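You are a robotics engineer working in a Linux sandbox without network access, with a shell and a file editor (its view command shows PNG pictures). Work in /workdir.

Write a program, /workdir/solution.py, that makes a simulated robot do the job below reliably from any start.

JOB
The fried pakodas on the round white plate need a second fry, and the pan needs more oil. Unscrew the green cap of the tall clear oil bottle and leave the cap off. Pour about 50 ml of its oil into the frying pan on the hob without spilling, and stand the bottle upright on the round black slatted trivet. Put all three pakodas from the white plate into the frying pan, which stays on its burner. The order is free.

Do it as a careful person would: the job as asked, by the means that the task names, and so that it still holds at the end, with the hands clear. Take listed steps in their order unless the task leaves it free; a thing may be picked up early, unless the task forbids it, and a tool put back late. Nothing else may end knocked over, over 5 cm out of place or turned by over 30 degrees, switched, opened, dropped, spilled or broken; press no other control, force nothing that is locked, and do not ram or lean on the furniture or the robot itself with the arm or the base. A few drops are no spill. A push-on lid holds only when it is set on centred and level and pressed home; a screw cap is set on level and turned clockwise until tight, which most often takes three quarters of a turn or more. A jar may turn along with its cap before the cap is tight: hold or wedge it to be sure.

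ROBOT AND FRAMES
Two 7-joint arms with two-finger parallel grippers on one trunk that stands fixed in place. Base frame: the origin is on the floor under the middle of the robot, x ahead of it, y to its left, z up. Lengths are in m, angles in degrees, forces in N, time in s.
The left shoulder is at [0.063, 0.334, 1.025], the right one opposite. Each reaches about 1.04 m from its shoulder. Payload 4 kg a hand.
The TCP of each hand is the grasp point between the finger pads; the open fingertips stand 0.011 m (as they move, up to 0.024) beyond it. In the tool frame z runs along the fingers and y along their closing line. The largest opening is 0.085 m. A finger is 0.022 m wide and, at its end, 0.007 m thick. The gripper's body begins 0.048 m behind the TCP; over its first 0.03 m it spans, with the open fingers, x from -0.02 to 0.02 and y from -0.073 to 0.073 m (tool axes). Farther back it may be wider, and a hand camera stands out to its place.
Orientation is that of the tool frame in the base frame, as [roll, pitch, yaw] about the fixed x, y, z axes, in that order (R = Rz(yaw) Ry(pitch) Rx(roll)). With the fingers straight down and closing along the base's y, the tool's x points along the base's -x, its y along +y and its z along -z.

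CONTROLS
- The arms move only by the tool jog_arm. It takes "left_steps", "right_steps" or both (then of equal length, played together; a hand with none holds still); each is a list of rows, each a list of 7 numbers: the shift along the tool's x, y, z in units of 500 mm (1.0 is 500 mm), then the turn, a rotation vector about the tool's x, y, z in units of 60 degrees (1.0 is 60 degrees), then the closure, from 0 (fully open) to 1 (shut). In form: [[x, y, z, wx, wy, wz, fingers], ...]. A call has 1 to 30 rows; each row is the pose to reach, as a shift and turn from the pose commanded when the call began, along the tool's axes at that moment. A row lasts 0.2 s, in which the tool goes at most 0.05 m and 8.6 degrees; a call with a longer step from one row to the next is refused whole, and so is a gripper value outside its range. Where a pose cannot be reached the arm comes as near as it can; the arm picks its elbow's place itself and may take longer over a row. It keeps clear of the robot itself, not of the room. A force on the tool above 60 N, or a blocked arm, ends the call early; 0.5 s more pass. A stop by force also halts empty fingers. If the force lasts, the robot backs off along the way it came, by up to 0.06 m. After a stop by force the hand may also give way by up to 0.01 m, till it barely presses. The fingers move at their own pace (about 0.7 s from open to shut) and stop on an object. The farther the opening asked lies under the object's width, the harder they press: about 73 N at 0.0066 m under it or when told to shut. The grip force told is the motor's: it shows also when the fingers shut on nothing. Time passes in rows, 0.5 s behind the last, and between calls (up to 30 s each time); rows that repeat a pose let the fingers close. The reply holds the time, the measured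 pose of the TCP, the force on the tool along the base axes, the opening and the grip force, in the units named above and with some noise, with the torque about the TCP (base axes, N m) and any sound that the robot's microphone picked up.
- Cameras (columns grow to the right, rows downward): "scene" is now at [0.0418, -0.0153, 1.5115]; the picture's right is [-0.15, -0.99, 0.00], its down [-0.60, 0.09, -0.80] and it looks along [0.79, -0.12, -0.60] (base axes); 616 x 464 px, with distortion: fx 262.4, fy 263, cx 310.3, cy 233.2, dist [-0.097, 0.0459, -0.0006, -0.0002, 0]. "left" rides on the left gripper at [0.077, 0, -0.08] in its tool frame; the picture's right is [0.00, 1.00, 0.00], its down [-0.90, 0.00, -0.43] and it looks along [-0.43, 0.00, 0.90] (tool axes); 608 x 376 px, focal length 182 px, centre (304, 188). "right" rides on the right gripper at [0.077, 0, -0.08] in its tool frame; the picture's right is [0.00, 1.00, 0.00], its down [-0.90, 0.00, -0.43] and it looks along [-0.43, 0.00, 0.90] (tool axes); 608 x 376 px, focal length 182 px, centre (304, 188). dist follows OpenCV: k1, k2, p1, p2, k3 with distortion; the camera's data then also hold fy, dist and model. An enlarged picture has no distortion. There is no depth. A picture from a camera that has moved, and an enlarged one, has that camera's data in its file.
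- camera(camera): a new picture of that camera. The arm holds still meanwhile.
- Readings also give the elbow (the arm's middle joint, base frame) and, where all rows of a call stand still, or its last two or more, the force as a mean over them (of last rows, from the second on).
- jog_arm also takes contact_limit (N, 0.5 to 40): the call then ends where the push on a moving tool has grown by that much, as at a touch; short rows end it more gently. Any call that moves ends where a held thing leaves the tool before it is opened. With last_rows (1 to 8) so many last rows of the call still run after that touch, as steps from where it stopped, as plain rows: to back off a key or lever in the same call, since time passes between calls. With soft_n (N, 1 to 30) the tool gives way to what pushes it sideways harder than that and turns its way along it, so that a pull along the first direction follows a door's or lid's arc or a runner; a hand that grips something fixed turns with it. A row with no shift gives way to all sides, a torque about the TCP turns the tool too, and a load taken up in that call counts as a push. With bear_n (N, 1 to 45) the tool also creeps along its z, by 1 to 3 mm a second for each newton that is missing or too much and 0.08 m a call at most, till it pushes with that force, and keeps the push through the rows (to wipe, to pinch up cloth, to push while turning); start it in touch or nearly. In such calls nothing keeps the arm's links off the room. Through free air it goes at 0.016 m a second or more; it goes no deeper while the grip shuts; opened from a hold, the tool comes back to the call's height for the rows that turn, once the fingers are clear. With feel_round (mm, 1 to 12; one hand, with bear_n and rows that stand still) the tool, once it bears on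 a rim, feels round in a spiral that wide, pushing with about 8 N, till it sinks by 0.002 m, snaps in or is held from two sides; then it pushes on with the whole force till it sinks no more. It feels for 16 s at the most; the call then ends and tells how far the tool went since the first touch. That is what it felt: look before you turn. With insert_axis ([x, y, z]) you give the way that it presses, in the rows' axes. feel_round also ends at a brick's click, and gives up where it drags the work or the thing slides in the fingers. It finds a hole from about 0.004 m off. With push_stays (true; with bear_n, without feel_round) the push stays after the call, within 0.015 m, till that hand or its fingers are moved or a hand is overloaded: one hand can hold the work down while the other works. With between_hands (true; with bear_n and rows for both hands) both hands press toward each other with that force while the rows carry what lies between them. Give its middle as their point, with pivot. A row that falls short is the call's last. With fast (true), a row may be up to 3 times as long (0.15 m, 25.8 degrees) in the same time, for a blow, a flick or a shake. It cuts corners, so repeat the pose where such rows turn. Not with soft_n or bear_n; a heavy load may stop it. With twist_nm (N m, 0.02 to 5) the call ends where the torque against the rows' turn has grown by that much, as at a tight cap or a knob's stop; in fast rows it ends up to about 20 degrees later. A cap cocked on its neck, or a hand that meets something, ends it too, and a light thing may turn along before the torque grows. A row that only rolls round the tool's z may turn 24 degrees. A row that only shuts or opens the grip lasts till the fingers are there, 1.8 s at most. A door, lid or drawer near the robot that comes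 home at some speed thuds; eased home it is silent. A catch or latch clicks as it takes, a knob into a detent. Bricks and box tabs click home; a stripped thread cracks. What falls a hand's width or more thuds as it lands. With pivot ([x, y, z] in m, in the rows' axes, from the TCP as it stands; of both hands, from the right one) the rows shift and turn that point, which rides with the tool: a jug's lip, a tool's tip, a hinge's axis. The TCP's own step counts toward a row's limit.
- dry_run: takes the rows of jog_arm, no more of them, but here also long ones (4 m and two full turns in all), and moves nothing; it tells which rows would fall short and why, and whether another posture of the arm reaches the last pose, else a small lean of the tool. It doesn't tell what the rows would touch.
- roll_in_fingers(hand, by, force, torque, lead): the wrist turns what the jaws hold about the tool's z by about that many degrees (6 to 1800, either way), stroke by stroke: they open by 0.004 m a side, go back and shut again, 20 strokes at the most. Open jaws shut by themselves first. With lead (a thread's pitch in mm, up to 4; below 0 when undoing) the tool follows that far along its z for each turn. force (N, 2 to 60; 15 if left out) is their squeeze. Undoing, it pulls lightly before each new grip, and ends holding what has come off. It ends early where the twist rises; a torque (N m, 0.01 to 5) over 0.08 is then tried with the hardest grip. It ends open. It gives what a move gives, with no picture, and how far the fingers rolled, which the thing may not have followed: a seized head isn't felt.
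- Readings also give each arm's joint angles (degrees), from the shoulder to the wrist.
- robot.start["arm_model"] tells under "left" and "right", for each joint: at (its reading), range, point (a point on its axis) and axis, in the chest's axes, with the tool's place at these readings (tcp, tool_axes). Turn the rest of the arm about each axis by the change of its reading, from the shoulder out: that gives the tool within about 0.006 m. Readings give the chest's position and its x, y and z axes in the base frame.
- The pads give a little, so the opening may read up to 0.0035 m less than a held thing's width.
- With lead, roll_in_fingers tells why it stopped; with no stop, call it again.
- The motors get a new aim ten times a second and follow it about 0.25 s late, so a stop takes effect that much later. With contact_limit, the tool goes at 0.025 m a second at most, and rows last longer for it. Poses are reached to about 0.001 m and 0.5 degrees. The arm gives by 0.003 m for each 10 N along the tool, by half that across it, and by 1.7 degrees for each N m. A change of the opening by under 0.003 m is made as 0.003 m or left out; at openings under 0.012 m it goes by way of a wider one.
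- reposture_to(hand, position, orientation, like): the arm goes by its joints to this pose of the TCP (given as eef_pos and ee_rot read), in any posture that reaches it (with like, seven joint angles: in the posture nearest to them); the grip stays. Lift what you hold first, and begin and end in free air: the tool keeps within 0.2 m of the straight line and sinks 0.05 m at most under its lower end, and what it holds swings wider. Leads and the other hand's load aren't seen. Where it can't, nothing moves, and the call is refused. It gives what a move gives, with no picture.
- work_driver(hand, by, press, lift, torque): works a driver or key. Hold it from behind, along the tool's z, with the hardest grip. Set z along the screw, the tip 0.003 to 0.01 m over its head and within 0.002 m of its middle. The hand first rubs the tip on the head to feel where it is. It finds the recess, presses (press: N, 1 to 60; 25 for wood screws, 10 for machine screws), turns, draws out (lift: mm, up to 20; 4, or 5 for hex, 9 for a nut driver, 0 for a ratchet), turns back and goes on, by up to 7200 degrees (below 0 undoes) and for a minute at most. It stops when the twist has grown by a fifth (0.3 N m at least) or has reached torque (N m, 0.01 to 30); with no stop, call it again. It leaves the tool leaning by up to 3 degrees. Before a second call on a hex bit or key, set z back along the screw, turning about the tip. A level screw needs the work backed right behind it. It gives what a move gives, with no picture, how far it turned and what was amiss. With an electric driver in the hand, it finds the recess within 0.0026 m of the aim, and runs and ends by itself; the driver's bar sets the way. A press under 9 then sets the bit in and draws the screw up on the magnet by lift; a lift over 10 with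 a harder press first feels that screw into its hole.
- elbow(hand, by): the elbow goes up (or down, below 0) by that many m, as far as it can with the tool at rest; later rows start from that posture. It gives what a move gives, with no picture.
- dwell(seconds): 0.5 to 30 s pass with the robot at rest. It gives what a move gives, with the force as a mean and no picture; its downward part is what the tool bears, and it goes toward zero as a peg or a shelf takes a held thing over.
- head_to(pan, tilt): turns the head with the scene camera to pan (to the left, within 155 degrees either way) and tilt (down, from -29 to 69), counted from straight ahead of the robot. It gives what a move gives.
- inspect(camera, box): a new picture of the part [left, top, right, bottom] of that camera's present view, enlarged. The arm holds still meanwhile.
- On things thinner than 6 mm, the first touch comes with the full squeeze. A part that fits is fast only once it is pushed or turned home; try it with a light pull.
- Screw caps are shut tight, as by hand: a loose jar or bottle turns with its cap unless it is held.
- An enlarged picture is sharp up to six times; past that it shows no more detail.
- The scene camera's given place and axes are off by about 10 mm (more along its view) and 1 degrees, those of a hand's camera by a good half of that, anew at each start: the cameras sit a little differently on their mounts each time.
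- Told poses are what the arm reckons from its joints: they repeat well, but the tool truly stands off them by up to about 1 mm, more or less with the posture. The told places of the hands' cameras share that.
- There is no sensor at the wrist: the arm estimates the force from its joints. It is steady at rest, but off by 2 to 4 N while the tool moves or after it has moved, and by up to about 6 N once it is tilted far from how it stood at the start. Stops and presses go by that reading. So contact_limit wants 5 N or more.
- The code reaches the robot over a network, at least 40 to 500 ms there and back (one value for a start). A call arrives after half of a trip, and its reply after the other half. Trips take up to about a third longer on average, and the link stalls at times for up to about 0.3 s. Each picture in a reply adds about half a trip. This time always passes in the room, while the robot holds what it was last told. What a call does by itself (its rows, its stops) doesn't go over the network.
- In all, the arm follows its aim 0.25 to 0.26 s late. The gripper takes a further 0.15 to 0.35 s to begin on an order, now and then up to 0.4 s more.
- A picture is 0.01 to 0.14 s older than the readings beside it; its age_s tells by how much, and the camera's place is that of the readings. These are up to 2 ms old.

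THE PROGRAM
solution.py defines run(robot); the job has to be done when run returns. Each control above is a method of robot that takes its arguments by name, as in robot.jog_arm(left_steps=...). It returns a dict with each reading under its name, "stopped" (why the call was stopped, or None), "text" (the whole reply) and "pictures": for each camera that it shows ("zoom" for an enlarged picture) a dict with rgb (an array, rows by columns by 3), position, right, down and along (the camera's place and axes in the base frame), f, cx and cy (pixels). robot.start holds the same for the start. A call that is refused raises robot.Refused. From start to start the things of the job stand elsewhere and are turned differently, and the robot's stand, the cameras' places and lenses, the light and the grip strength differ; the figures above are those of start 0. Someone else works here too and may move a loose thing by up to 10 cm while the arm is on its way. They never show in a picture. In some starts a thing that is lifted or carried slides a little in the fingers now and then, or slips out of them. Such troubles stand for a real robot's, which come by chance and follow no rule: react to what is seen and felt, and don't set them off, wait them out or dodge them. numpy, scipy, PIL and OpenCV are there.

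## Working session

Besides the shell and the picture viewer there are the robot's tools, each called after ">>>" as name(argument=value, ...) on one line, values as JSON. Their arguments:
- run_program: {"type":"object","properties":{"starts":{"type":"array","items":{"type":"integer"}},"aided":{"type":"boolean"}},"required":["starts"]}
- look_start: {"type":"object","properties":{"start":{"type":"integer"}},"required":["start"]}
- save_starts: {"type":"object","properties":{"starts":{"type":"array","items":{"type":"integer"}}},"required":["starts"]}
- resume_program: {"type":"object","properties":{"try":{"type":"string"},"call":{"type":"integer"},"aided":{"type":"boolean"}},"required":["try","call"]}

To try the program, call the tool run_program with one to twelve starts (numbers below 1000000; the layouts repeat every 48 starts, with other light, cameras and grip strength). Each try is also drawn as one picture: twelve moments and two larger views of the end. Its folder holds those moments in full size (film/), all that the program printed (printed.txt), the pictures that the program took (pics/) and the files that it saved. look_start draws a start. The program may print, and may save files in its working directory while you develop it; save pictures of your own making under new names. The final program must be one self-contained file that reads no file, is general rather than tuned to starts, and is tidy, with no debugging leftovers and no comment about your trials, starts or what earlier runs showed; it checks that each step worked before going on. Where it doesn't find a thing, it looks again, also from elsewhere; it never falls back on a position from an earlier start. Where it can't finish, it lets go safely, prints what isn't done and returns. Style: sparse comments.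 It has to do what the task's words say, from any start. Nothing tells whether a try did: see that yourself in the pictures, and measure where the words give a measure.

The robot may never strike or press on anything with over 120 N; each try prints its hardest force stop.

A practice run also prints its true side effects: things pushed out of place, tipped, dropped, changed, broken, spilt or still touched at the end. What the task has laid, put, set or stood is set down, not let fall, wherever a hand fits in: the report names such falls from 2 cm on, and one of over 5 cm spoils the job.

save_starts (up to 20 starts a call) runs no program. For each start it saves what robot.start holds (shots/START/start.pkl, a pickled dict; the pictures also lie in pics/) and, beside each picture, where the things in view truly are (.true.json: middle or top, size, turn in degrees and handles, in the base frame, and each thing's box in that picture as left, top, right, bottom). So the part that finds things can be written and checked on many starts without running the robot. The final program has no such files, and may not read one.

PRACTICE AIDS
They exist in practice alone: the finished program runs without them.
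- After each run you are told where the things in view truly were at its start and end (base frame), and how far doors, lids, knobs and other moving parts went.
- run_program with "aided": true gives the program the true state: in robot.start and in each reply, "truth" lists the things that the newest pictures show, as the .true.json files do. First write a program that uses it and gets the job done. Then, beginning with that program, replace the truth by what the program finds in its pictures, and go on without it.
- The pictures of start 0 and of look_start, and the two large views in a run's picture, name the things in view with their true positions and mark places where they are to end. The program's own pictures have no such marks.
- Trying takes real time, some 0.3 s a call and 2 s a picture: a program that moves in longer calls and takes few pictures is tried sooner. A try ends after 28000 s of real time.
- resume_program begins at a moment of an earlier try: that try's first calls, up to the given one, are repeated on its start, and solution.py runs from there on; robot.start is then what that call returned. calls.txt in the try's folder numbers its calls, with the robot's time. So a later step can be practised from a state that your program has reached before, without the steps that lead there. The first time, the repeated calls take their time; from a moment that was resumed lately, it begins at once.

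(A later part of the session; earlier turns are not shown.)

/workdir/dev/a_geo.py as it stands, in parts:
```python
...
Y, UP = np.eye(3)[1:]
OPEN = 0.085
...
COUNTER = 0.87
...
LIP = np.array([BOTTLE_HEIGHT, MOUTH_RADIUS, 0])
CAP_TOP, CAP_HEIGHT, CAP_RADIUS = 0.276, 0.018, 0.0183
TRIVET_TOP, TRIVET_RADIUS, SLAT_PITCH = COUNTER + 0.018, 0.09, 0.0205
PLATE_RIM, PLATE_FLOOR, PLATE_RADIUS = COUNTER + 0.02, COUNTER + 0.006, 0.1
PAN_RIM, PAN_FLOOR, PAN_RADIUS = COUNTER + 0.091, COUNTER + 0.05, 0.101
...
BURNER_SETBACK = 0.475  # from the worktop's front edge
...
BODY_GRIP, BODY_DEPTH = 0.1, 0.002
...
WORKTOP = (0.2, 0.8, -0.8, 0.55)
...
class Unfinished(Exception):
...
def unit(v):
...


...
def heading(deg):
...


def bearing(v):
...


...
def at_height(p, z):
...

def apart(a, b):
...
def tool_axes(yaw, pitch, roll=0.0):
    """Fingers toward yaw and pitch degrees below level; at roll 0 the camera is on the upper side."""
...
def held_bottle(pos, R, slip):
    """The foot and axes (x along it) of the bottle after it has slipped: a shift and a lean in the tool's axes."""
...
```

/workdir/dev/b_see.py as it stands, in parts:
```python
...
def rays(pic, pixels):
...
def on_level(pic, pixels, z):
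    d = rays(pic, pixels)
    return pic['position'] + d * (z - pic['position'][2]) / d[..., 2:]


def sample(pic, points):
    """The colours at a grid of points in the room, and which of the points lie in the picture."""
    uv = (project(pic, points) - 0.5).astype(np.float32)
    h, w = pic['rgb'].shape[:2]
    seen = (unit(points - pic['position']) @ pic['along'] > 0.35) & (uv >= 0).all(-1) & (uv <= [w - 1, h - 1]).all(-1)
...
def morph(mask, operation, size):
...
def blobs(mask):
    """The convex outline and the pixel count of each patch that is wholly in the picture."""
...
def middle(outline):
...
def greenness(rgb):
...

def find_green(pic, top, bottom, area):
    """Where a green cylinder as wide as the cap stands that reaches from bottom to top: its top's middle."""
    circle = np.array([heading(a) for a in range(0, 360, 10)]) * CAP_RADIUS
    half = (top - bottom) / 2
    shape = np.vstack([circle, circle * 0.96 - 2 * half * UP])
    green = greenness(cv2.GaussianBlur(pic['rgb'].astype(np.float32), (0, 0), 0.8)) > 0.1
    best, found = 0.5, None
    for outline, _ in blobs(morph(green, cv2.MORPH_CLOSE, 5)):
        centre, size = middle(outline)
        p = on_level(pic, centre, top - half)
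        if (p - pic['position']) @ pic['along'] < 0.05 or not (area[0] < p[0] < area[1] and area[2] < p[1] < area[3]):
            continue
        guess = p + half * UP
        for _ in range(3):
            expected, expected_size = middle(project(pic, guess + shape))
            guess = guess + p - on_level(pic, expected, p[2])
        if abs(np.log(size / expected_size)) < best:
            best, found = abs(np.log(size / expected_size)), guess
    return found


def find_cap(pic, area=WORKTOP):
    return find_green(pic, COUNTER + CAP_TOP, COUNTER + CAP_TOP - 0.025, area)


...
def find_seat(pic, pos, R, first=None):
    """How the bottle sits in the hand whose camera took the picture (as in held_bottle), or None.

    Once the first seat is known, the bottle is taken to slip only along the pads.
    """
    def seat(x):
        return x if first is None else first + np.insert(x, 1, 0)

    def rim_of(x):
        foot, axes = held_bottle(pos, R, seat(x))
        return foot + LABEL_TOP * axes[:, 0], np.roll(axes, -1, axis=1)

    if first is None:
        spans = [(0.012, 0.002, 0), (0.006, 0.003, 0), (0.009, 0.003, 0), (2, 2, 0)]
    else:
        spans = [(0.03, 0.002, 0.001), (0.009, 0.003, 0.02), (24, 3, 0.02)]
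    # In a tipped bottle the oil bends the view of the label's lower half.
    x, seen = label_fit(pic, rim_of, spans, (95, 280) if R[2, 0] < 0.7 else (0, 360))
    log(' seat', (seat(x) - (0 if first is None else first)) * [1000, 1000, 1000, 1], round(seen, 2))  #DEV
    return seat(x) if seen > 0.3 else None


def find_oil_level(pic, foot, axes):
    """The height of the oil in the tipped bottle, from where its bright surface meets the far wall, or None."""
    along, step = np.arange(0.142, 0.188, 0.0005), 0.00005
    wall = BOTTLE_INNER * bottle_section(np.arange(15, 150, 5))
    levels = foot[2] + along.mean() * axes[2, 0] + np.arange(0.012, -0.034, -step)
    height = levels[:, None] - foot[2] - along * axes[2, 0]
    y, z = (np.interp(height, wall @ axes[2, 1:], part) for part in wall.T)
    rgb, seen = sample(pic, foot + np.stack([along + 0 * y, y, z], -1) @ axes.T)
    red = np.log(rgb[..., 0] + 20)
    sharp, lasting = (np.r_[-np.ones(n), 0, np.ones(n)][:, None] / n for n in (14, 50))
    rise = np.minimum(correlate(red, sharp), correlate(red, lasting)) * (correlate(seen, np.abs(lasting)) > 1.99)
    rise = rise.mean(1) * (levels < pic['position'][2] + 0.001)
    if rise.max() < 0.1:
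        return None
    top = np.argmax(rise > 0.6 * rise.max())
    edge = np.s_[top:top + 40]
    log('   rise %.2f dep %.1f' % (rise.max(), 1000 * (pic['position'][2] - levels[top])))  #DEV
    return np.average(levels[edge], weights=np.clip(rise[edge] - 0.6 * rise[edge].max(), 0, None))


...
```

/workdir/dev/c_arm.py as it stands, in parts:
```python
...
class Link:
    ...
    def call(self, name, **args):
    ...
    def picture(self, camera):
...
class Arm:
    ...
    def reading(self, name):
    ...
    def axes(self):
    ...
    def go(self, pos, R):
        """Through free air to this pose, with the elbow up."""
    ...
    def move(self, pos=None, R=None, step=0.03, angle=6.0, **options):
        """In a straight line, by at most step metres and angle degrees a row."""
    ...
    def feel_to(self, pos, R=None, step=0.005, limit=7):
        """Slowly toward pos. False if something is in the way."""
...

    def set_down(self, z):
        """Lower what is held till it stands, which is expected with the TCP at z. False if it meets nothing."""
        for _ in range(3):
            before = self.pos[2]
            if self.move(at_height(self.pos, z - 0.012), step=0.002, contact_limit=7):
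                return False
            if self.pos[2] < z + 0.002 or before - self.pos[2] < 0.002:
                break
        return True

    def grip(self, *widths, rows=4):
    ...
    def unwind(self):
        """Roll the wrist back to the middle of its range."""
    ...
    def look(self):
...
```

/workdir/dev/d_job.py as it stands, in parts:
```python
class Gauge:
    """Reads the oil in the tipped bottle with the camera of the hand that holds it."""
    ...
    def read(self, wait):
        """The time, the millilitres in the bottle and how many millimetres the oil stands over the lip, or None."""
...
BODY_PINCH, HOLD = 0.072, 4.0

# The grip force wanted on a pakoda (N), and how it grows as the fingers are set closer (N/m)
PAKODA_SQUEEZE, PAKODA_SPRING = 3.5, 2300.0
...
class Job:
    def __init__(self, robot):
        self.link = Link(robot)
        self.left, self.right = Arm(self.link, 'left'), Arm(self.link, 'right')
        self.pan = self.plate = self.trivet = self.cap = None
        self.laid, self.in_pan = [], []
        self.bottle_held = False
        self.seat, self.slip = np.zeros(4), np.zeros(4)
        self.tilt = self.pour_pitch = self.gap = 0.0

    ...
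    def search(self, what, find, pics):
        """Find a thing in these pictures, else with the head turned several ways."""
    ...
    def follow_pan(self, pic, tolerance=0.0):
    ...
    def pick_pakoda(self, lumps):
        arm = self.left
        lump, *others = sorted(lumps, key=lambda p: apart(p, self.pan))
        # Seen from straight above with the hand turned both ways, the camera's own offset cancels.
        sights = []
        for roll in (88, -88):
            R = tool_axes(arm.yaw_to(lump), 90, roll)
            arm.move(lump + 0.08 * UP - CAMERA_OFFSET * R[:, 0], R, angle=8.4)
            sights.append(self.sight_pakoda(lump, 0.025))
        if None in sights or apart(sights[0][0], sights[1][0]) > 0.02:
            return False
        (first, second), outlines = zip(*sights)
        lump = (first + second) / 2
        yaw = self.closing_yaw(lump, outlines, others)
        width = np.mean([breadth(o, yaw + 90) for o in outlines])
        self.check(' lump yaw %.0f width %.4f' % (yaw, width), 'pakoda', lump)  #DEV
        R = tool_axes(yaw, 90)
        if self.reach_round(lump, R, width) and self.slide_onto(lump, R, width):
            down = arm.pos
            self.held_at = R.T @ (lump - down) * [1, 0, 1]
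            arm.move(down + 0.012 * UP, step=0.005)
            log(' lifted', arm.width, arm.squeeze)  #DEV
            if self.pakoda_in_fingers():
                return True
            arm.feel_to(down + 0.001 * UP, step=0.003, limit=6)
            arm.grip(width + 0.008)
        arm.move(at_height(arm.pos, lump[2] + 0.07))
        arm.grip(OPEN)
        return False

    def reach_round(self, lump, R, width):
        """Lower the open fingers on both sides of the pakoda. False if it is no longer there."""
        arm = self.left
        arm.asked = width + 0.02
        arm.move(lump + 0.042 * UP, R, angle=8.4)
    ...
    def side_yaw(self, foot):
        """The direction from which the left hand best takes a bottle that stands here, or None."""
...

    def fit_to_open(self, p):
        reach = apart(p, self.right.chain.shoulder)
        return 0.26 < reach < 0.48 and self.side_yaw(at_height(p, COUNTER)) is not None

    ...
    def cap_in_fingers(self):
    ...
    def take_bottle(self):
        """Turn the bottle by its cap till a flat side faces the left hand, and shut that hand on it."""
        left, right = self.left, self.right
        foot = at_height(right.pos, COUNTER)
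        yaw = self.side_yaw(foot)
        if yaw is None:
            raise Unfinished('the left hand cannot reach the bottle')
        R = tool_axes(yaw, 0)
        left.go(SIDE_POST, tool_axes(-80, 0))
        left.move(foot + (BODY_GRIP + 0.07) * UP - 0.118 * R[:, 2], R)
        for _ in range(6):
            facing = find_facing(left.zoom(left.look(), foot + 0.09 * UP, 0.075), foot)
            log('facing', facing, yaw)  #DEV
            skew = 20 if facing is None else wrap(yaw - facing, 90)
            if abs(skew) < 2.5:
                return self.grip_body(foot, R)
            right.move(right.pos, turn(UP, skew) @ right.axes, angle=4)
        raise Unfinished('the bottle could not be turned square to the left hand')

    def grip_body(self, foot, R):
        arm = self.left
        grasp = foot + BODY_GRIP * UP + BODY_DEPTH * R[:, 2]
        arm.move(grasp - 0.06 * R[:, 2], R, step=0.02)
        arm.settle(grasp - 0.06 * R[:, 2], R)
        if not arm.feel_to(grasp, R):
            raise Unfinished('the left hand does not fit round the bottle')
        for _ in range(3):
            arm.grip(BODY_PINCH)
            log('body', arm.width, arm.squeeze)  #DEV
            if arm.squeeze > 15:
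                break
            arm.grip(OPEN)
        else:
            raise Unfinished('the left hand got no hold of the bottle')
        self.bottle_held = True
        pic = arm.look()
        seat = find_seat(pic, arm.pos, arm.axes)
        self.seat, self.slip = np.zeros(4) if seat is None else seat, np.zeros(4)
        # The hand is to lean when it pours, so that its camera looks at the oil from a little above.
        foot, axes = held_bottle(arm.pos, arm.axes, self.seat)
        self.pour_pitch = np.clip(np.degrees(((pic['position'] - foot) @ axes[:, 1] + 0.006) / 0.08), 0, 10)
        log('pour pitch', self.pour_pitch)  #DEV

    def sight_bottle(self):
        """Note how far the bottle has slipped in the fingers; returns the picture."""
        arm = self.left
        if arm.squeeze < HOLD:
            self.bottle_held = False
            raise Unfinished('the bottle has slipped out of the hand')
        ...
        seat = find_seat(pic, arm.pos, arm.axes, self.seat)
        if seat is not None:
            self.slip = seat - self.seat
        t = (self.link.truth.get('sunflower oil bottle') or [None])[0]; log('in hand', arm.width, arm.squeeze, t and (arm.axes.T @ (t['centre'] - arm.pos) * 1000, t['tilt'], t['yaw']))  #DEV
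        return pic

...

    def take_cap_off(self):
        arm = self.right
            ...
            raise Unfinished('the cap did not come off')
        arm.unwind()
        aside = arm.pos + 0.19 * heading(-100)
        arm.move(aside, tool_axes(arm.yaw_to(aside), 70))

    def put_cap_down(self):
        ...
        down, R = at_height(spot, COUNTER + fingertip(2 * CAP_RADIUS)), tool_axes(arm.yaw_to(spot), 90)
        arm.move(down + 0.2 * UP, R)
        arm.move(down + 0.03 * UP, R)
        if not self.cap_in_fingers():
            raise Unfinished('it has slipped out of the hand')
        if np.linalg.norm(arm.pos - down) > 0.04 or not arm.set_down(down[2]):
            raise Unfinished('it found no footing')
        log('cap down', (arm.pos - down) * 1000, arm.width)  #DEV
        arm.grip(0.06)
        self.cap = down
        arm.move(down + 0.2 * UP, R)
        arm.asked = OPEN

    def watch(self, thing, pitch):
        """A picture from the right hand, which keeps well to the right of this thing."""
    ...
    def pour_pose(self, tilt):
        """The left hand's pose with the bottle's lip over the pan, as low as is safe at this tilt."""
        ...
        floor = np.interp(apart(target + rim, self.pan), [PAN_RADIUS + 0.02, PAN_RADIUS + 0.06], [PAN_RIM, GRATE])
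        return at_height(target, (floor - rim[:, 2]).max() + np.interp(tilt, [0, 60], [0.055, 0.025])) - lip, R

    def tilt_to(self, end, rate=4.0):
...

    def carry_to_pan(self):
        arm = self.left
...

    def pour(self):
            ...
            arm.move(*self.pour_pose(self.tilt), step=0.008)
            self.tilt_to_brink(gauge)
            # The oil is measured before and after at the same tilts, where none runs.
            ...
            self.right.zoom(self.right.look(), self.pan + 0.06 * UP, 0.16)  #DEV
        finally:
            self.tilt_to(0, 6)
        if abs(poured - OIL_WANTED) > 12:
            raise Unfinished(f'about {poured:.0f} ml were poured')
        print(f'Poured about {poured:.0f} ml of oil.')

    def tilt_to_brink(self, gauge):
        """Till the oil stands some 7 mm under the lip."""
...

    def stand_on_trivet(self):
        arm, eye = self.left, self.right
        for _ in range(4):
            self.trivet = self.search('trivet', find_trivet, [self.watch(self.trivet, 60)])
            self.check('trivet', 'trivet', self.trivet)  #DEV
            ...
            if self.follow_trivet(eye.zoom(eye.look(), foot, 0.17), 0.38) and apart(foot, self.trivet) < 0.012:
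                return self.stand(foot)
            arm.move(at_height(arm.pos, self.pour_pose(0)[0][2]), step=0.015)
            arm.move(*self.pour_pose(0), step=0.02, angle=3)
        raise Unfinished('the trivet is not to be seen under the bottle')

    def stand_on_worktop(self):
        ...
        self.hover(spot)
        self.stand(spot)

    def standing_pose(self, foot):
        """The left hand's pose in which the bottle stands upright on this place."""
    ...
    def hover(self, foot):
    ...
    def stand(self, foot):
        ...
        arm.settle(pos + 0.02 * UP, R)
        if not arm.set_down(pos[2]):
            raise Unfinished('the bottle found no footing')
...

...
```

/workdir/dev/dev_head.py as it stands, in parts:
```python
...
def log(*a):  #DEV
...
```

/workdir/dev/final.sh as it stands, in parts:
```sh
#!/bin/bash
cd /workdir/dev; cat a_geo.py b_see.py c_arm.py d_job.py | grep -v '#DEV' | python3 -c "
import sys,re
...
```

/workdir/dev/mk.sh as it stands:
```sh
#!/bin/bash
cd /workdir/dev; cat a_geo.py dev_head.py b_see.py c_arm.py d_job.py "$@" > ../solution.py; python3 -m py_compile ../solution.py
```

```bash
cd /workdir/dev; python3 - <<'E'
def sub(f,a,b):
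    s=open(f).read(); assert s.count(a)==1,(f,a,s.count(a)); open(f,'w').write(s.replace(a,b))
sub('a_geo.py',"CAP_TOP, CAP_HEIGHT, CAP_RADIUS = 0.276, 0.018, 0.0183\n","CAP_TOP, CAP_HEIGHT, CAP_RADIUS = 0.276, 0.018, 0.0183\nRING_MIDDLE, RING_RADIUS = 0.2545, 0.0176\n")
sub('b_see.py','''def find_green(pic, top, bottom, area):
    """Where a green cylinder as wide as the cap stands that reaches from bottom to top: its top's middle."""
''','''def green_patches(pic):
    green = greenness(cv2.GaussianBlur(pic['rgb'].astype(np.float32), (0, 0), 0.8)) > 0.1
    return [outline for outline, _ in blobs(morph(green, cv2.MORPH_CLOSE, 5))]


def find_green(pic, top, bottom, area, tolerance):
    """Where a green cylinder as wide as the cap stands that reaches from bottom to top: its top's middle."""
''')
sub('b_see.py','''    green = greenness(cv2.GaussianBlur(pic['rgb'].astype(np.float32), (0, 0), 0.8)) > 0.1
    best, found = 0.5, None
    for outline, _ in blobs(morph(green, cv2.MORPH_CLOSE, 5)):
''','''    best, found = tolerance, None
    for outline in green_patches(pic):
''')
sub('b_see.py','''    return find_green(pic, COUNTER + CAP_TOP, COUNTER + CAP_TOP - 0.025, area)
''','''    return find_green(pic, COUNTER + CAP_TOP, COUNTER + CAP_TOP - 0.025, area, 0.5)


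def find_loose_cap(pic):
    return find_green(pic, COUNTER + CAP_HEIGHT, COUNTER, WORKTOP, 0.9)
''')
sub('b_see.py','''        spans = [(0.03, 0.002, 0.001), (0.009, 0.003, 0.02), (24, 3, 0.02)]''','''        spans = [(0.04, 0.002, 0.001), (0.009, 0.003, 0.02), (24, 3, 0.02)]''')
sub('b_see.py','''def find_oil_level(''','''def find_low_seat(pic, pos, R):
    """The same from the green ring on the neck, which comes into view once the bottle has slid far down."""
    for outline in green_patches(pic):
        ray = rays(pic, middle(outline)[0])
        depth = 2 * RING_RADIUS * pic['f'] / np.ptp(outline[:, 0])
        x, y, z = R.T @ (pic['position'] + ray * depth / (ray @ pic['along']) - pos)
        if 0.05 < x < 0.12 and abs(y) < 0.012 and abs(z) < 0.02:
            return np.array([x + BODY_GRIP - RING_MIDDLE, 0, 0, 0])
    return None


def find_oil_level(''')

sub('c_arm.py','''    def set_down(self, z):
        """Lower what is held till it stands, which is expected with the TCP at z. False if it meets nothing."""
''','''    def set_down(self, z, slack=0.012):
        """Lower what is held till it stands, which is expected with the TCP at z. False if it meets nothing."""
''')
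sub('c_arm.py',"at_height(self.pos, z - 0.012)","at_height(self.pos, z - slack)")

sub('d_job.py','''# The grip force wanted on a pakoda''','''# How far the bottle may slide in the fingers before it is gripped anew, and how far it has slid when
# neither its label's edge nor its neck is in view (m)
MOST_SLIDE, UNSEEN_SLIDE = 0.024, 0.045

# The grip force wanted on a pakoda''')
sub('d_job.py','''    def fit_to_open(''','''    def side_axes(self, foot, pitch=0):
        yaw = self.side_yaw(foot)
        if yaw is None:
            raise Unfinished('the left hand cannot reach the place of the bottle')
        return tool_axes(yaw, pitch)

    def fit_to_open(''')
sub('d_job.py','''        yaw = self.side_yaw(foot)
        if yaw is None:
            raise Unfinished('the left hand cannot reach the bottle')
        R = tool_axes(yaw, 0)
        left.go(''','''        R = self.side_axes(foot)
        yaw = bearing(R[:, 2])
        left.go(''')
sub('d_job.py',"return self.grip_body(foot, R)","return self.grip_body(foot)")
sub('d_job.py','''    def grip_body(self, foot, R):
        arm = self.left
''','''    def grip_body(self, foot):
        arm, R = self.left, self.side_axes(foot)
''')
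sub('d_job.py','''        self.bottle_held = True
        pic = arm.look()
''','''        self.bottle_held, self.taken_from = True, foot
        pic = arm.look()
''')
sub('d_job.py',"self.pan = self.plate = self.trivet = self.cap = None","self.pan = self.plate = self.trivet = self.cap = self.taken_from = None")
sub('d_job.py','''        if seat is not None:
            self.slip = seat - self.seat
''','''        if seat is None:
            seat = find_low_seat(pic, arm.pos, arm.axes)
            log(' low seat', seat)  #DEV
        if seat is None:
            self.slip[0] = min(self.slip[0], -UNSEEN_SLIDE)
        else:
            self.slip = seat - self.seat
''')
sub('d_job.py','''        return pic

    # -- the cap
''','''        return pic

    def well_seated(self):
        return abs(self.slip[0]) < MOST_SLIDE and abs(self.slip[3]) < 8

    # -- the cap
''')
sub('d_job.py','''        aside = arm.pos + 0.19 * heading(-100)
''','''        aside = arm.pos + 0.19 * heading(-100)
        aside[0] = max(aside[0], self.pan[0] - BURNER_SETBACK + 0.09)
''')
sub('d_job.py','''        arm.move(down + 0.2 * UP, R)
        arm.move(down + 0.03 * UP, R)
        if not self.cap_in_fingers():
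            raise Unfinished('it has slipped out of the hand')
        if np.linalg.norm(arm.pos - down) > 0.04 or not arm.set_down(down[2]):
            raise Unfinished('it found no footing')
        log('cap down', (arm.pos - down) * 1000, arm.width)  #DEV
        arm.grip(0.06)
        self.cap = down
        arm.move(down + 0.2 * UP, R)
        arm.asked = OPEN
''','''        for height in (0.2, 0.03):
            arm.move(down + height * UP, R)
        log('cap low', (arm.pos - down) * 1000, arm.width)  #DEV
        if self.cap_in_fingers() and (np.linalg.norm(arm.pos - down) > 0.04 or not arm.set_down(down[2])):
            raise Unfinished('it found no footing')
        log('cap down', (arm.pos - down) * 1000, arm.width)  #DEV
        held = self.cap_in_fingers()
        if held:
            arm.grip(0.06)
        self.cap = down
        arm.move(down + 0.2 * UP, R)
        arm.asked = OPEN
        if not held:
            self.cap = self.search('dropped cap', find_loose_cap, [self.watch(down, 60)])
            print('The cap slipped out of the hand and lies on the worktop.')
            log('loose cap', self.cap)  #DEV
''')
sub('d_job.py',"np.interp(tilt, [0, 60], [0.055, 0.025])","np.interp(tilt, [0, 60], [0.09, 0.025])")
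s=open('d_job.py').read()
a=s.index('    def carry_to_pan(self):'); b=s.index('            self.tilt_to_brink(gauge)')
s=s[:a]+'''    def over_pan(self):
        """Up to a height that clears the pan, then across."""
        arm = self.left
        pos, R = self.pour_pose(0)
        if arm.pos[2] < pos[2] - 0.005:
            arm.move(at_height(arm.pos, pos[2]), step=0.015)
        arm.move(pos, R, step=0.02, angle=3)

    def carry_to_pan(self):
        """A bottle that slides down as it is lifted is stood back and gripped anew."""
        arm, foot = self.left, self.taken_from
        for _ in range(4):
            if arm.move(arm.pos + 0.02 * UP, step=0.006) and arm.squeeze > HOLD:
                arm.move(at_height(arm.pos, self.pour_pose(0)[0][2]), step=0.015)
            if arm.squeeze > HOLD:
                self.sight_bottle()
                if self.well_seated():
                    return self.over_pan()
                self.hover(foot)
                self.stand(foot)
            self.release_bottle(foot)
            self.grip_body(foot)
        raise Unfinished('the bottle keeps sliding in the fingers')

    def tip_over_pan(self):
        """Tip the bottle nearly level over the pan; returns a picture. One that has slid is gripped anew on the trivet."""
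        for _ in range(3):
            self.follow_pan(self.watch(self.pan, 45), 0.02)
            self.sight_bottle()
            if self.well_seated():
                self.over_pan()
                self.tilt_to(76)
                pic = self.sight_bottle()
                if self.well_seated():
                    return pic
                self.tilt_to(0, 6)
            self.grip_body(self.stand_on_trivet())
            self.carry_to_pan()
        raise Unfinished('the bottle keeps sliding in the fingers')

    def pour(self):
        arm = self.left
        try:
            pic = self.tip_over_pan()
            gauge = Gauge(arm, pic, *held_bottle(arm.pos, arm.axes, self.seat + self.slip))
            arm.move(*self.pour_pose(self.tilt), step=0.008)
'''+s[b:]
open('d_job.py','w').write(s)
sub('d_job.py','''        finally:
            self.tilt_to(0, 6)
''','''        finally:
            if self.tilt > 0:
                self.tilt_to(0, 6)
''')
sub('d_job.py','''    def stand_on_trivet(self):
        arm, eye = self.left, self.right
''','''    def stand_on_trivet(self):
        """Returns where the bottle stands."""
        eye = self.right
''')
sub('d_job.py','''                return self.stand(foot)
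            arm.move(at_height(arm.pos, self.pour_pose(0)[0][2]), step=0.015)
            arm.move(*self.pour_pose(0), step=0.02, angle=3)
''','''                self.stand(foot)
                self.release_bottle(foot)
                return foot
            self.over_pan()
''')
sub('d_job.py','''        self.stand(spot)
''','''        self.stand(spot)
        self.release_bottle(spot)
''')
sub('d_job.py','''        yaw = self.side_yaw(foot)
        if yaw is None:
            raise Unfinished('the place is out of reach')
        R = tool_axes(yaw, np.clip(self.slip[3], -8, 25))
''','''        R = self.side_axes(foot, np.clip(self.slip[3], -8, 25))
''')
sub('d_job.py',"if not arm.set_down(pos[2]):","if not arm.set_down(pos[2], 0.012 + abs(self.slip[0])):")
sub('d_job.py','''  #DEV
        arm.grip(OPEN)
        self.bottle_held = False
        back = -unit(at_height(R[:, 2], 0))
        arm.move(arm.pos + 0.07 * back, step=0.006)
        arm.move(pos + 0.15 * back + 0.05 * UP, R)
''','''  #DEV

    def release_bottle(self, foot):
        arm = self.left
        arm.grip(OPEN)
        self.bottle_held = False
        back = -unit(at_height(arm.axes[:, 2], 0))
        arm.move(arm.pos + 0.07 * back, step=0.006)
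        arm.move(foot + (BODY_GRIP + 0.05) * UP + 0.15 * back)
''')
E
sed -n '/def run(robot)/,$p' d_job.py; sed -n '/-- the trivet/,/-- giving up/p' d_job.py
```

```text
def run(robot):
    job = Job(robot)
    _JOB.append(job)  #DEV
    if not job.attempt('the whole job', job.survey):
        return
    job.attempt('putting the three pakodas into the pan', job.move_pakodas)
    if job.attempt('opening the bottle, pouring and standing it on the trivet', job.open_bottle):
        carried = job.attempt('taking the bottle to the pan and pouring', job.carry_to_pan)
        job.attempt('putting the cap down', job.put_cap_down)
        if carried:
            job.attempt('pouring 50 ml of oil', job.pour)
        if not job.attempt('standing the bottle on the trivet', job.stand_on_trivet) and job.bottle_held:
            job.attempt('standing the bottle on the worktop instead', job.stand_on_worktop)
    for arm in (job.right, job.left):
        job.attempt(f'clearing the {arm.hand} hand', lambda: job.let_go(arm))
    # -- the trivet

    def stand_on_trivet(self):
        """Returns where the bottle stands."""
        eye = self.right
        for _ in range(4):
            self.trivet = self.search('trivet', find_trivet, [self.watch(self.trivet, 60)])
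            self.check('trivet', 'trivet', self.trivet)  #DEV
            foot = self.trivet
            self.watch(foot, 60)
            self.hover(foot)
            if self.follow_trivet(eye.zoom(eye.look(), foot, 0.17), 0.38) and apart(foot, self.trivet) < 0.012:
                self.stand(foot)
                self.release_bottle(foot)
                return foot
            self.over_pan()
        raise Unfinished('the trivet is not to be seen under the bottle')

    def stand_on_worktop(self):
        spot = next((p for p in self.free_places(0.06)[:300]
                     if apart(p, self.cap) > 0.08 and self.side_yaw(p) is not None), None)
        if spot is None:
            raise Unfinished('there is no free place for it')
        self.watch(spot, 60)
        self.hover(spot)
        self.stand(spot)
        self.release_bottle(spot)

    def standing_pose(self, foot):
        """The left hand's pose in which the bottle stands upright on this place."""
        R = self.side_axes(foot, np.clip(self.slip[3], -8, 25))
        return foot - held_bottle(np.zeros(3), R, self.slip)[0], R

    def hover(self, foot):
        arm = self.left
        self.sight_bottle()
        pos, R = self.standing_pose(foot)
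        arm.move(at_height(pos, max(arm.pos[2], pos[2] + 0.04)), R, step=0.02, angle=3)
        arm.move(pos + 0.04 * UP, R, step=0.015)

    def stand(self, foot):
        arm = self.left
        self.sight_bottle()
        pos, R = self.standing_pose(foot)
        arm.move(pos + 0.02 * UP, R, step=0.008, angle=2)
        arm.settle(pos + 0.02 * UP, R)
        if not arm.set_down(pos[2], 0.012 + abs(self.slip[0])):
            raise Unfinished('the bottle found no footing')
        log('stood', (arm.pos - pos) * 1000, self.slip * [1000, 1000, 1000, 1])  #DEV

    def release_bottle(self, foot):
        arm = self.left
        arm.grip(OPEN)
        self.bottle_held = False
        back = -unit(at_height(arm.axes[:, 2], 0))
        arm.move(arm.pos + 0.07 * back, step=0.006)
        arm.move(foot + (BODY_GRIP + 0.05) * UP + 0.15 * back)
        upright = find_facing(arm.zoom(arm.look(), foot + 0.09 * UP, 0.075), foot) is not None
        log('end', upright, self.link.truth.get('sunflower oil bottle'), foot)  #DEV
        if not upright:
            raise Unfinished('the bottle is not seen to stand where it was put')

    # -- giving up
```

```bash
cd /workdir/dev; python3 - <<'E'
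def sub(f,a,b):
    s=open(f).read(); assert s.count(a)==1,(f,a,s.count(a)); open(f,'w').write(s.replace(a,b))
s=open('d_job.py').read()
a=s.index('    def over_pan(self):'); b=s.index('    def carry_to_pan(self):')
s=s[:a]+'''    def lift_clear(self):
        """Straight up till the bottle's foot clears the pan."""
        z = self.pour_pose(0)[0][2]
        if self.left.pos[2] < z - 0.01:
            self.left.move(at_height(self.left.pos, z), step=0.015)

    def over_pan(self):
        self.lift_clear()
        self.left.move(*self.pour_pose(0), step=0.02, angle=3)

'''+s[b:]
a=s.index('    def take_cap_off(self):'); b=s.index('        arm.unwind()')
s=s[:a]+'''    def lift_cap(self, start):
        """False if the cap is still on the neck, or has dropped back onto it."""
        arm = self.right
        arm.asked = 0
        lifted = arm.feel_to(start + 0.04 * UP, limit=12)
        if self.cap_in_fingers():
            return lifted
        arm.grip(OPEN)
        arm.feel_to(start)
        arm.grip(0)
        if self.cap_in_fingers():
            return False
        arm.grip(OPEN)
        return arm.feel_to(start + 0.04 * UP)

    def take_cap_off(self):
        arm = self.right
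        start = arm.pos
        for _ in range(4):
            reply = self.link.call('roll_in_fingers', hand='right', by=-720, force=40, torque=2.0, lead=-3)
            log('roll', arm.pos - start, arm.width, arm.squeeze, self.left.width, self.left.squeeze, arm.reading('joint angles'))  #DEV
            if 'come off' in reply['text'] and self.lift_cap(start):
                break
        else:
            raise Unfinished('the cap did not come off')
'''+s[b:]
open('d_job.py','w').write(s)
sub('d_job.py','''                arm.move(at_height(arm.pos, self.pour_pose(0)[0][2]), step=0.015)
''','''                self.lift_clear()
''')
sub('d_job.py','''        arm.move(at_height(pos, max(arm.pos[2], pos[2] + 0.04)), R, step=0.02, angle=3)
''','''        if apart(arm.pos, pos) > 0.03:
            self.lift_clear()
            arm.move(at_height(pos, arm.pos[2]), R, step=0.02, angle=3)
''')
E
./mk.sh; time python3 mock.py 6 38 34 35 12 13 2>&1 | cut -c1-400
```

```text
6 t 573 after pour 101 calls 333 pics 120 V0 367 poured 49.8 inpan 3 off 0.000  
38 t 558 after pour 95 calls 331 pics 120 V0 414 poured 47.1 inpan 3 off 0.000  
34 t 484 after pour 119 calls 375 pics 140 V0 417 poured 52.3 inpan 3 off 0.001  
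35 t 530 after pour 96 calls 337 pics 123 V0 470 poured 53.7 inpan 3 off 0.000  
12 t 620 after pour 190 calls 443 pics 165 V0 332 poured 40.7 inpan 3 off 0.000  
13 t 627 after pour 110 calls 327 pics 118 V0 347 poured 50.3 inpan 3 off 0.000  
Poured about 49 ml of oil.
Poured about 55 ml of oil.
Poured about 49 ml of oil.
Poured about 50 ml of oil.
Poured about 54 ml of oil.
Not done: pouring 50 ml of oil (about 39 ml were poured)
real	0m31.811s
user	1m1.722s
sys	0m0.203s
```

```bash
cd /workdir/dev; grep -h POURED ../runs/036_*/log.txt | cut -c1-170; (python3 mock.py > /tmp/mock48.txt 2>&1 &) ; sleep 3; echo started
```

```text
[351 534.3] POURED 49.0 [442.562 434.212 446.607 446.495 438.651] [391.789 392.617 392.725 392.158 396.425] [85.843 86.193 86.543 86.893 87.243]
[340 512.9] POURED 45.7 [438.972 439.399 435.938 438.057 431.346] [390.358 393.865 389.382 393.194 390.407] [85.557 85.907 86.257 86.607 86.957]
[397 557.2] POURED 50.0 [438.972 439.399 435.938 438.057 431.346] [386.578 385.603 385.587 390.946 388.199] [85.557 85.907 86.257 86.607 86.957]
[342 513.0] POURED 42.2 [404.492 395.399 405.454 401.47  400.521] [358.569 356.307 361.378 359.194 360.364] [86.097 86.447 86.797 87.147 87.497]
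[413 563.5] POURED 53.5 [404.492 395.399 405.454 401.47  400.521] [353.582 349.9   345.383 347.469 344.878] [86.097 86.447 86.797 87.147 87.497]
[354 549.5] POURED 44.3 [397.931 400.643 398.994 399.004 399.145] [354.908 353.123 352.503 357.352 355.702] [85.854 86.204 86.554 86.904 87.254]
[398 588.0] POURED 51.2 [397.931 400.643 398.994 399.004 399.145] [347.875 349.7   347.919 347.287 343.339] [85.854 86.204 86.554 86.904 87.254]
[361 577.0] POURED 42.3 [446.183 447.936 445.225 442.869 446.756] [402.873 397.915 408.743 404.351 401.712] [85.357 85.707 86.057 86.407 86.757]
[398 612.0] POURED 47.3 [446.183 447.936 445.225 442.869 446.756] [395.45  396.646 402.031 397.704 400.628] [85.357 85.707 86.057 86.407 86.757]
[322 576.0] POURED 49.4 [348.762 346.493 351.833 351.833 346.434] [299.889 299.188 297.708 299.791 299.353] [87.253 87.603 87.953 88.303 88.653]
[342 498.9] POURED 49.3 [449.575 457.277 453.955 451.584 456.435] [403.882 404.47  404.557 405.673 403.705] [85.191 85.541 85.891 86.241 86.591]
[363 554.5] POURED 45.5 [450.801 451.781 454.064 458.952 457.155] [406.887 407.208 410.721 406.774 409.092] [85.424 85.774 86.124 86.474 86.824]
[394 584.1] POURED 50.5 [450.801 451.781 454.064 458.952 457.155] [407.02  403.158 404.889 405.16  403.489] [85.424 85.774 86.124 86.474 86.824]
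[363 608.8] POURED 51.0 [348.8   346.065 344.896 346.795 346.419] [296.552 291.54  297.206 297.252 295.345] [87.312 87.662 88.012 88.362 88.712]
[320 480.0] POURED 44.6 [438.294 444.444 444.416 441.489 440.458] [392.953 399.12  398.893 398.306 398.287] [85.582 85.932 86.282 86.632 86.982]
[377 523.1] POURED 48.6 [438.294 444.444 444.416 441.489 440.458] [392.79  392.258 394.4   396.754 390.094] [85.582 85.932 86.282 86.632 86.982]
[322 532.2] POURED 46.3 [448.246 442.396 441.248 441.516 441.194] [401.277 396.972 398.499 390.801 394.688] [85.057 85.407 85.757 86.107 86.457]
[370 576.6] POURED 49.8 [448.246 442.396 441.248 441.516 441.194] [393.032 391.163 392.171 392.333 392.079] [85.057 85.407 85.757 86.107 86.457]
[348 582.8] POURED 51.4 [370.378 378.548 370.995 371.68  371.515] [316.849 321.63  320.865 320.994 321.514] [86.708 87.058 87.408 87.758 88.108]
started
```

>>> run_program(starts=[966,998], aided=true)

```text
start 966: the program ran to its end; ended at 637 s after 404 calls; force stops 0; side effects: none; picture: runs/038_start966/film.png
truly, at the start (base frame, m): sunflower oil bottle middle [0.647, -0.511, 1.006], turned -68.0 degrees; frying pan middle [0.854, -0.176, 0.948], turned -114.0 degrees; trivet top [0.595, -0.267, 0.888], turned -177.0 degrees; pakoda middle [0.535, 0.22, 0.889], turned -90.0 degrees; pakoda middle [0.535, 0.14, 0.888], turned -90.0 degrees; pakoda middle [0.6, 0.18, 0.889], turned -90.0 degrees; lid middle [0.647, -0.511, 1.137], turned -68.0 degrees; side plate middle [0.56, 0.18, 0.88], turned -90.0 degrees
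truly, at the end (base frame, m): sunflower oil bottle middle [0.595, -0.269, 1.024], turned -66.0 degrees; frying pan middle [0.854, -0.176, 0.948], turned -114.0 degrees; trivet top [0.595, -0.267, 0.888], turned -177.0 degrees; pakoda middle [0.861, -0.081, 0.933], turned -19.0 degrees; pakoda middle [0.92, -0.081, 0.932], turned -10.0 degrees; pakoda middle [0.9, -0.137, 0.932], turned -27.0 degrees; trivet middle [0.595, -0.267, 0.879], turned -177.0 degrees; side plate middle [0.559, 0.179, 0.88], turned -91.0 degrees; large burner cap middle [0.876, -0.087, 0.905], turned -90.0 degrees; front left knob middle [0.738, -0.4, 0.904], turned to 160.0 degrees (shut 0.0, open 160.0); lid middle [0.49, -0.471, 0.879], turned 111.0 degrees; large burner crown middle [0.876, -0.087, 0.895], turned -90.0 degrees; back left knob middle [0.738, -0.478, 0.904], turned to 0.0 degrees (shut 0.0, open 160.0)
truly, parts that move: front left knob turns from 0 (shut) to 160 (open) degrees: 160 at the start, 160 to 160 on the way, 160 at the end; back left knob turns from 0 (shut) to 160 (open) degrees: 0 at the start, 0 to 0 on the way, 0 at the end; middle knob turns from 0 (shut) to 160 (open) degrees: 0 at the start, 0 to 0 on the way, 0 at the end; top drawer slides from 0 (shut) to 475 (open) mm: 0 at the start, 0 to 0 on the way, 0 at the end; left hob cupboard door turns from 0 (shut) to 108 (open) degrees: 0 at the start, 0 to 0 on the way, 0 at the end; front right knob turns from 0 (shut) to 160 (open) degrees: 0 at the start, 0 to 0 on the way, 0 at the end; back right knob turns from 0 (shut) to 160 (open) degrees: 0 at the start, 0 to 0 on the way, 0 at the end
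Poured about 60 ml of oil.

start 998: the program ran to its end; ended at 538 s after 375 calls; force stops 0; side effects: none; picture: runs/038_start998/film.png
truly, at the start (base frame, m): sunflower oil bottle middle [0.569, -0.38, 1.006], turned -136.0 degrees; frying pan middle [0.854, -0.126, 0.948], turned -114.0 degrees; trivet top [0.505, -0.086, 0.888], turned -114.0 degrees; pakoda middle [0.535, 0.27, 0.889], turned -90.0 degrees; pakoda middle [0.535, 0.19, 0.888], turned -90.0 degrees; pakoda middle [0.6, 0.23, 0.889], turned -90.0 degrees; lid middle [0.569, -0.38, 1.137], turned -136.0 degrees; trivet middle [0.505, -0.086, 0.879], turned -114.0 degrees; side plate middle [0.56, 0.23, 0.88], turned -90.0 degrees
truly, at the end (base frame, m): sunflower oil bottle middle [0.506, -0.083, 1.024], turned -156.0 degrees; frying pan middle [0.854, -0.126, 0.948], turned -114.0 degrees; pakoda middle [0.859, -0.034, 0.933], turned -17.0 degrees; pakoda middle [0.92, -0.031, 0.932], turned -9.0 degrees; pakoda middle [0.9, -0.085, 0.932], turned -22.0 degrees; trivet middle [0.505, -0.086, 0.879], turned -114.0 degrees; side plate middle [0.56, 0.23, 0.88], turned -90.0 degrees; lid middle [0.508, -0.36, 0.879], turned 46.0 degrees
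truly, parts that move: front left knob turns from 0 (shut) to 160 (open) degrees: 160 at the start, 160 to 160 on the way, 160 at the end; back left knob turns from 0 (shut) to 160 (open) degrees: 0 at the start, 0 to 0 on the way, 0 at the end; middle knob turns from 0 (shut) to 160 (open) degrees: 0 at the start, 0 to 0 on the way, 0 at the end; back right knob turns from 0 (shut) to 160 (open) degrees: 0 at the start, 0 to 0 on the way, 0 at the end; top drawer slides from 0 (shut) to 475 (open) mm: 0 at the start, 0 to 0 on the way, 0 at the end; left hob cupboard door turns from 0 (shut) to 108 (open) degrees: 0 at the start, 0 to 0 on the way, 0 at the end; front right knob turns from 0 (shut) to 160 (open) degrees: 0 at the start, 0 to 0 on the way, 0 at the end
Poured about 50 ml of oil.
```

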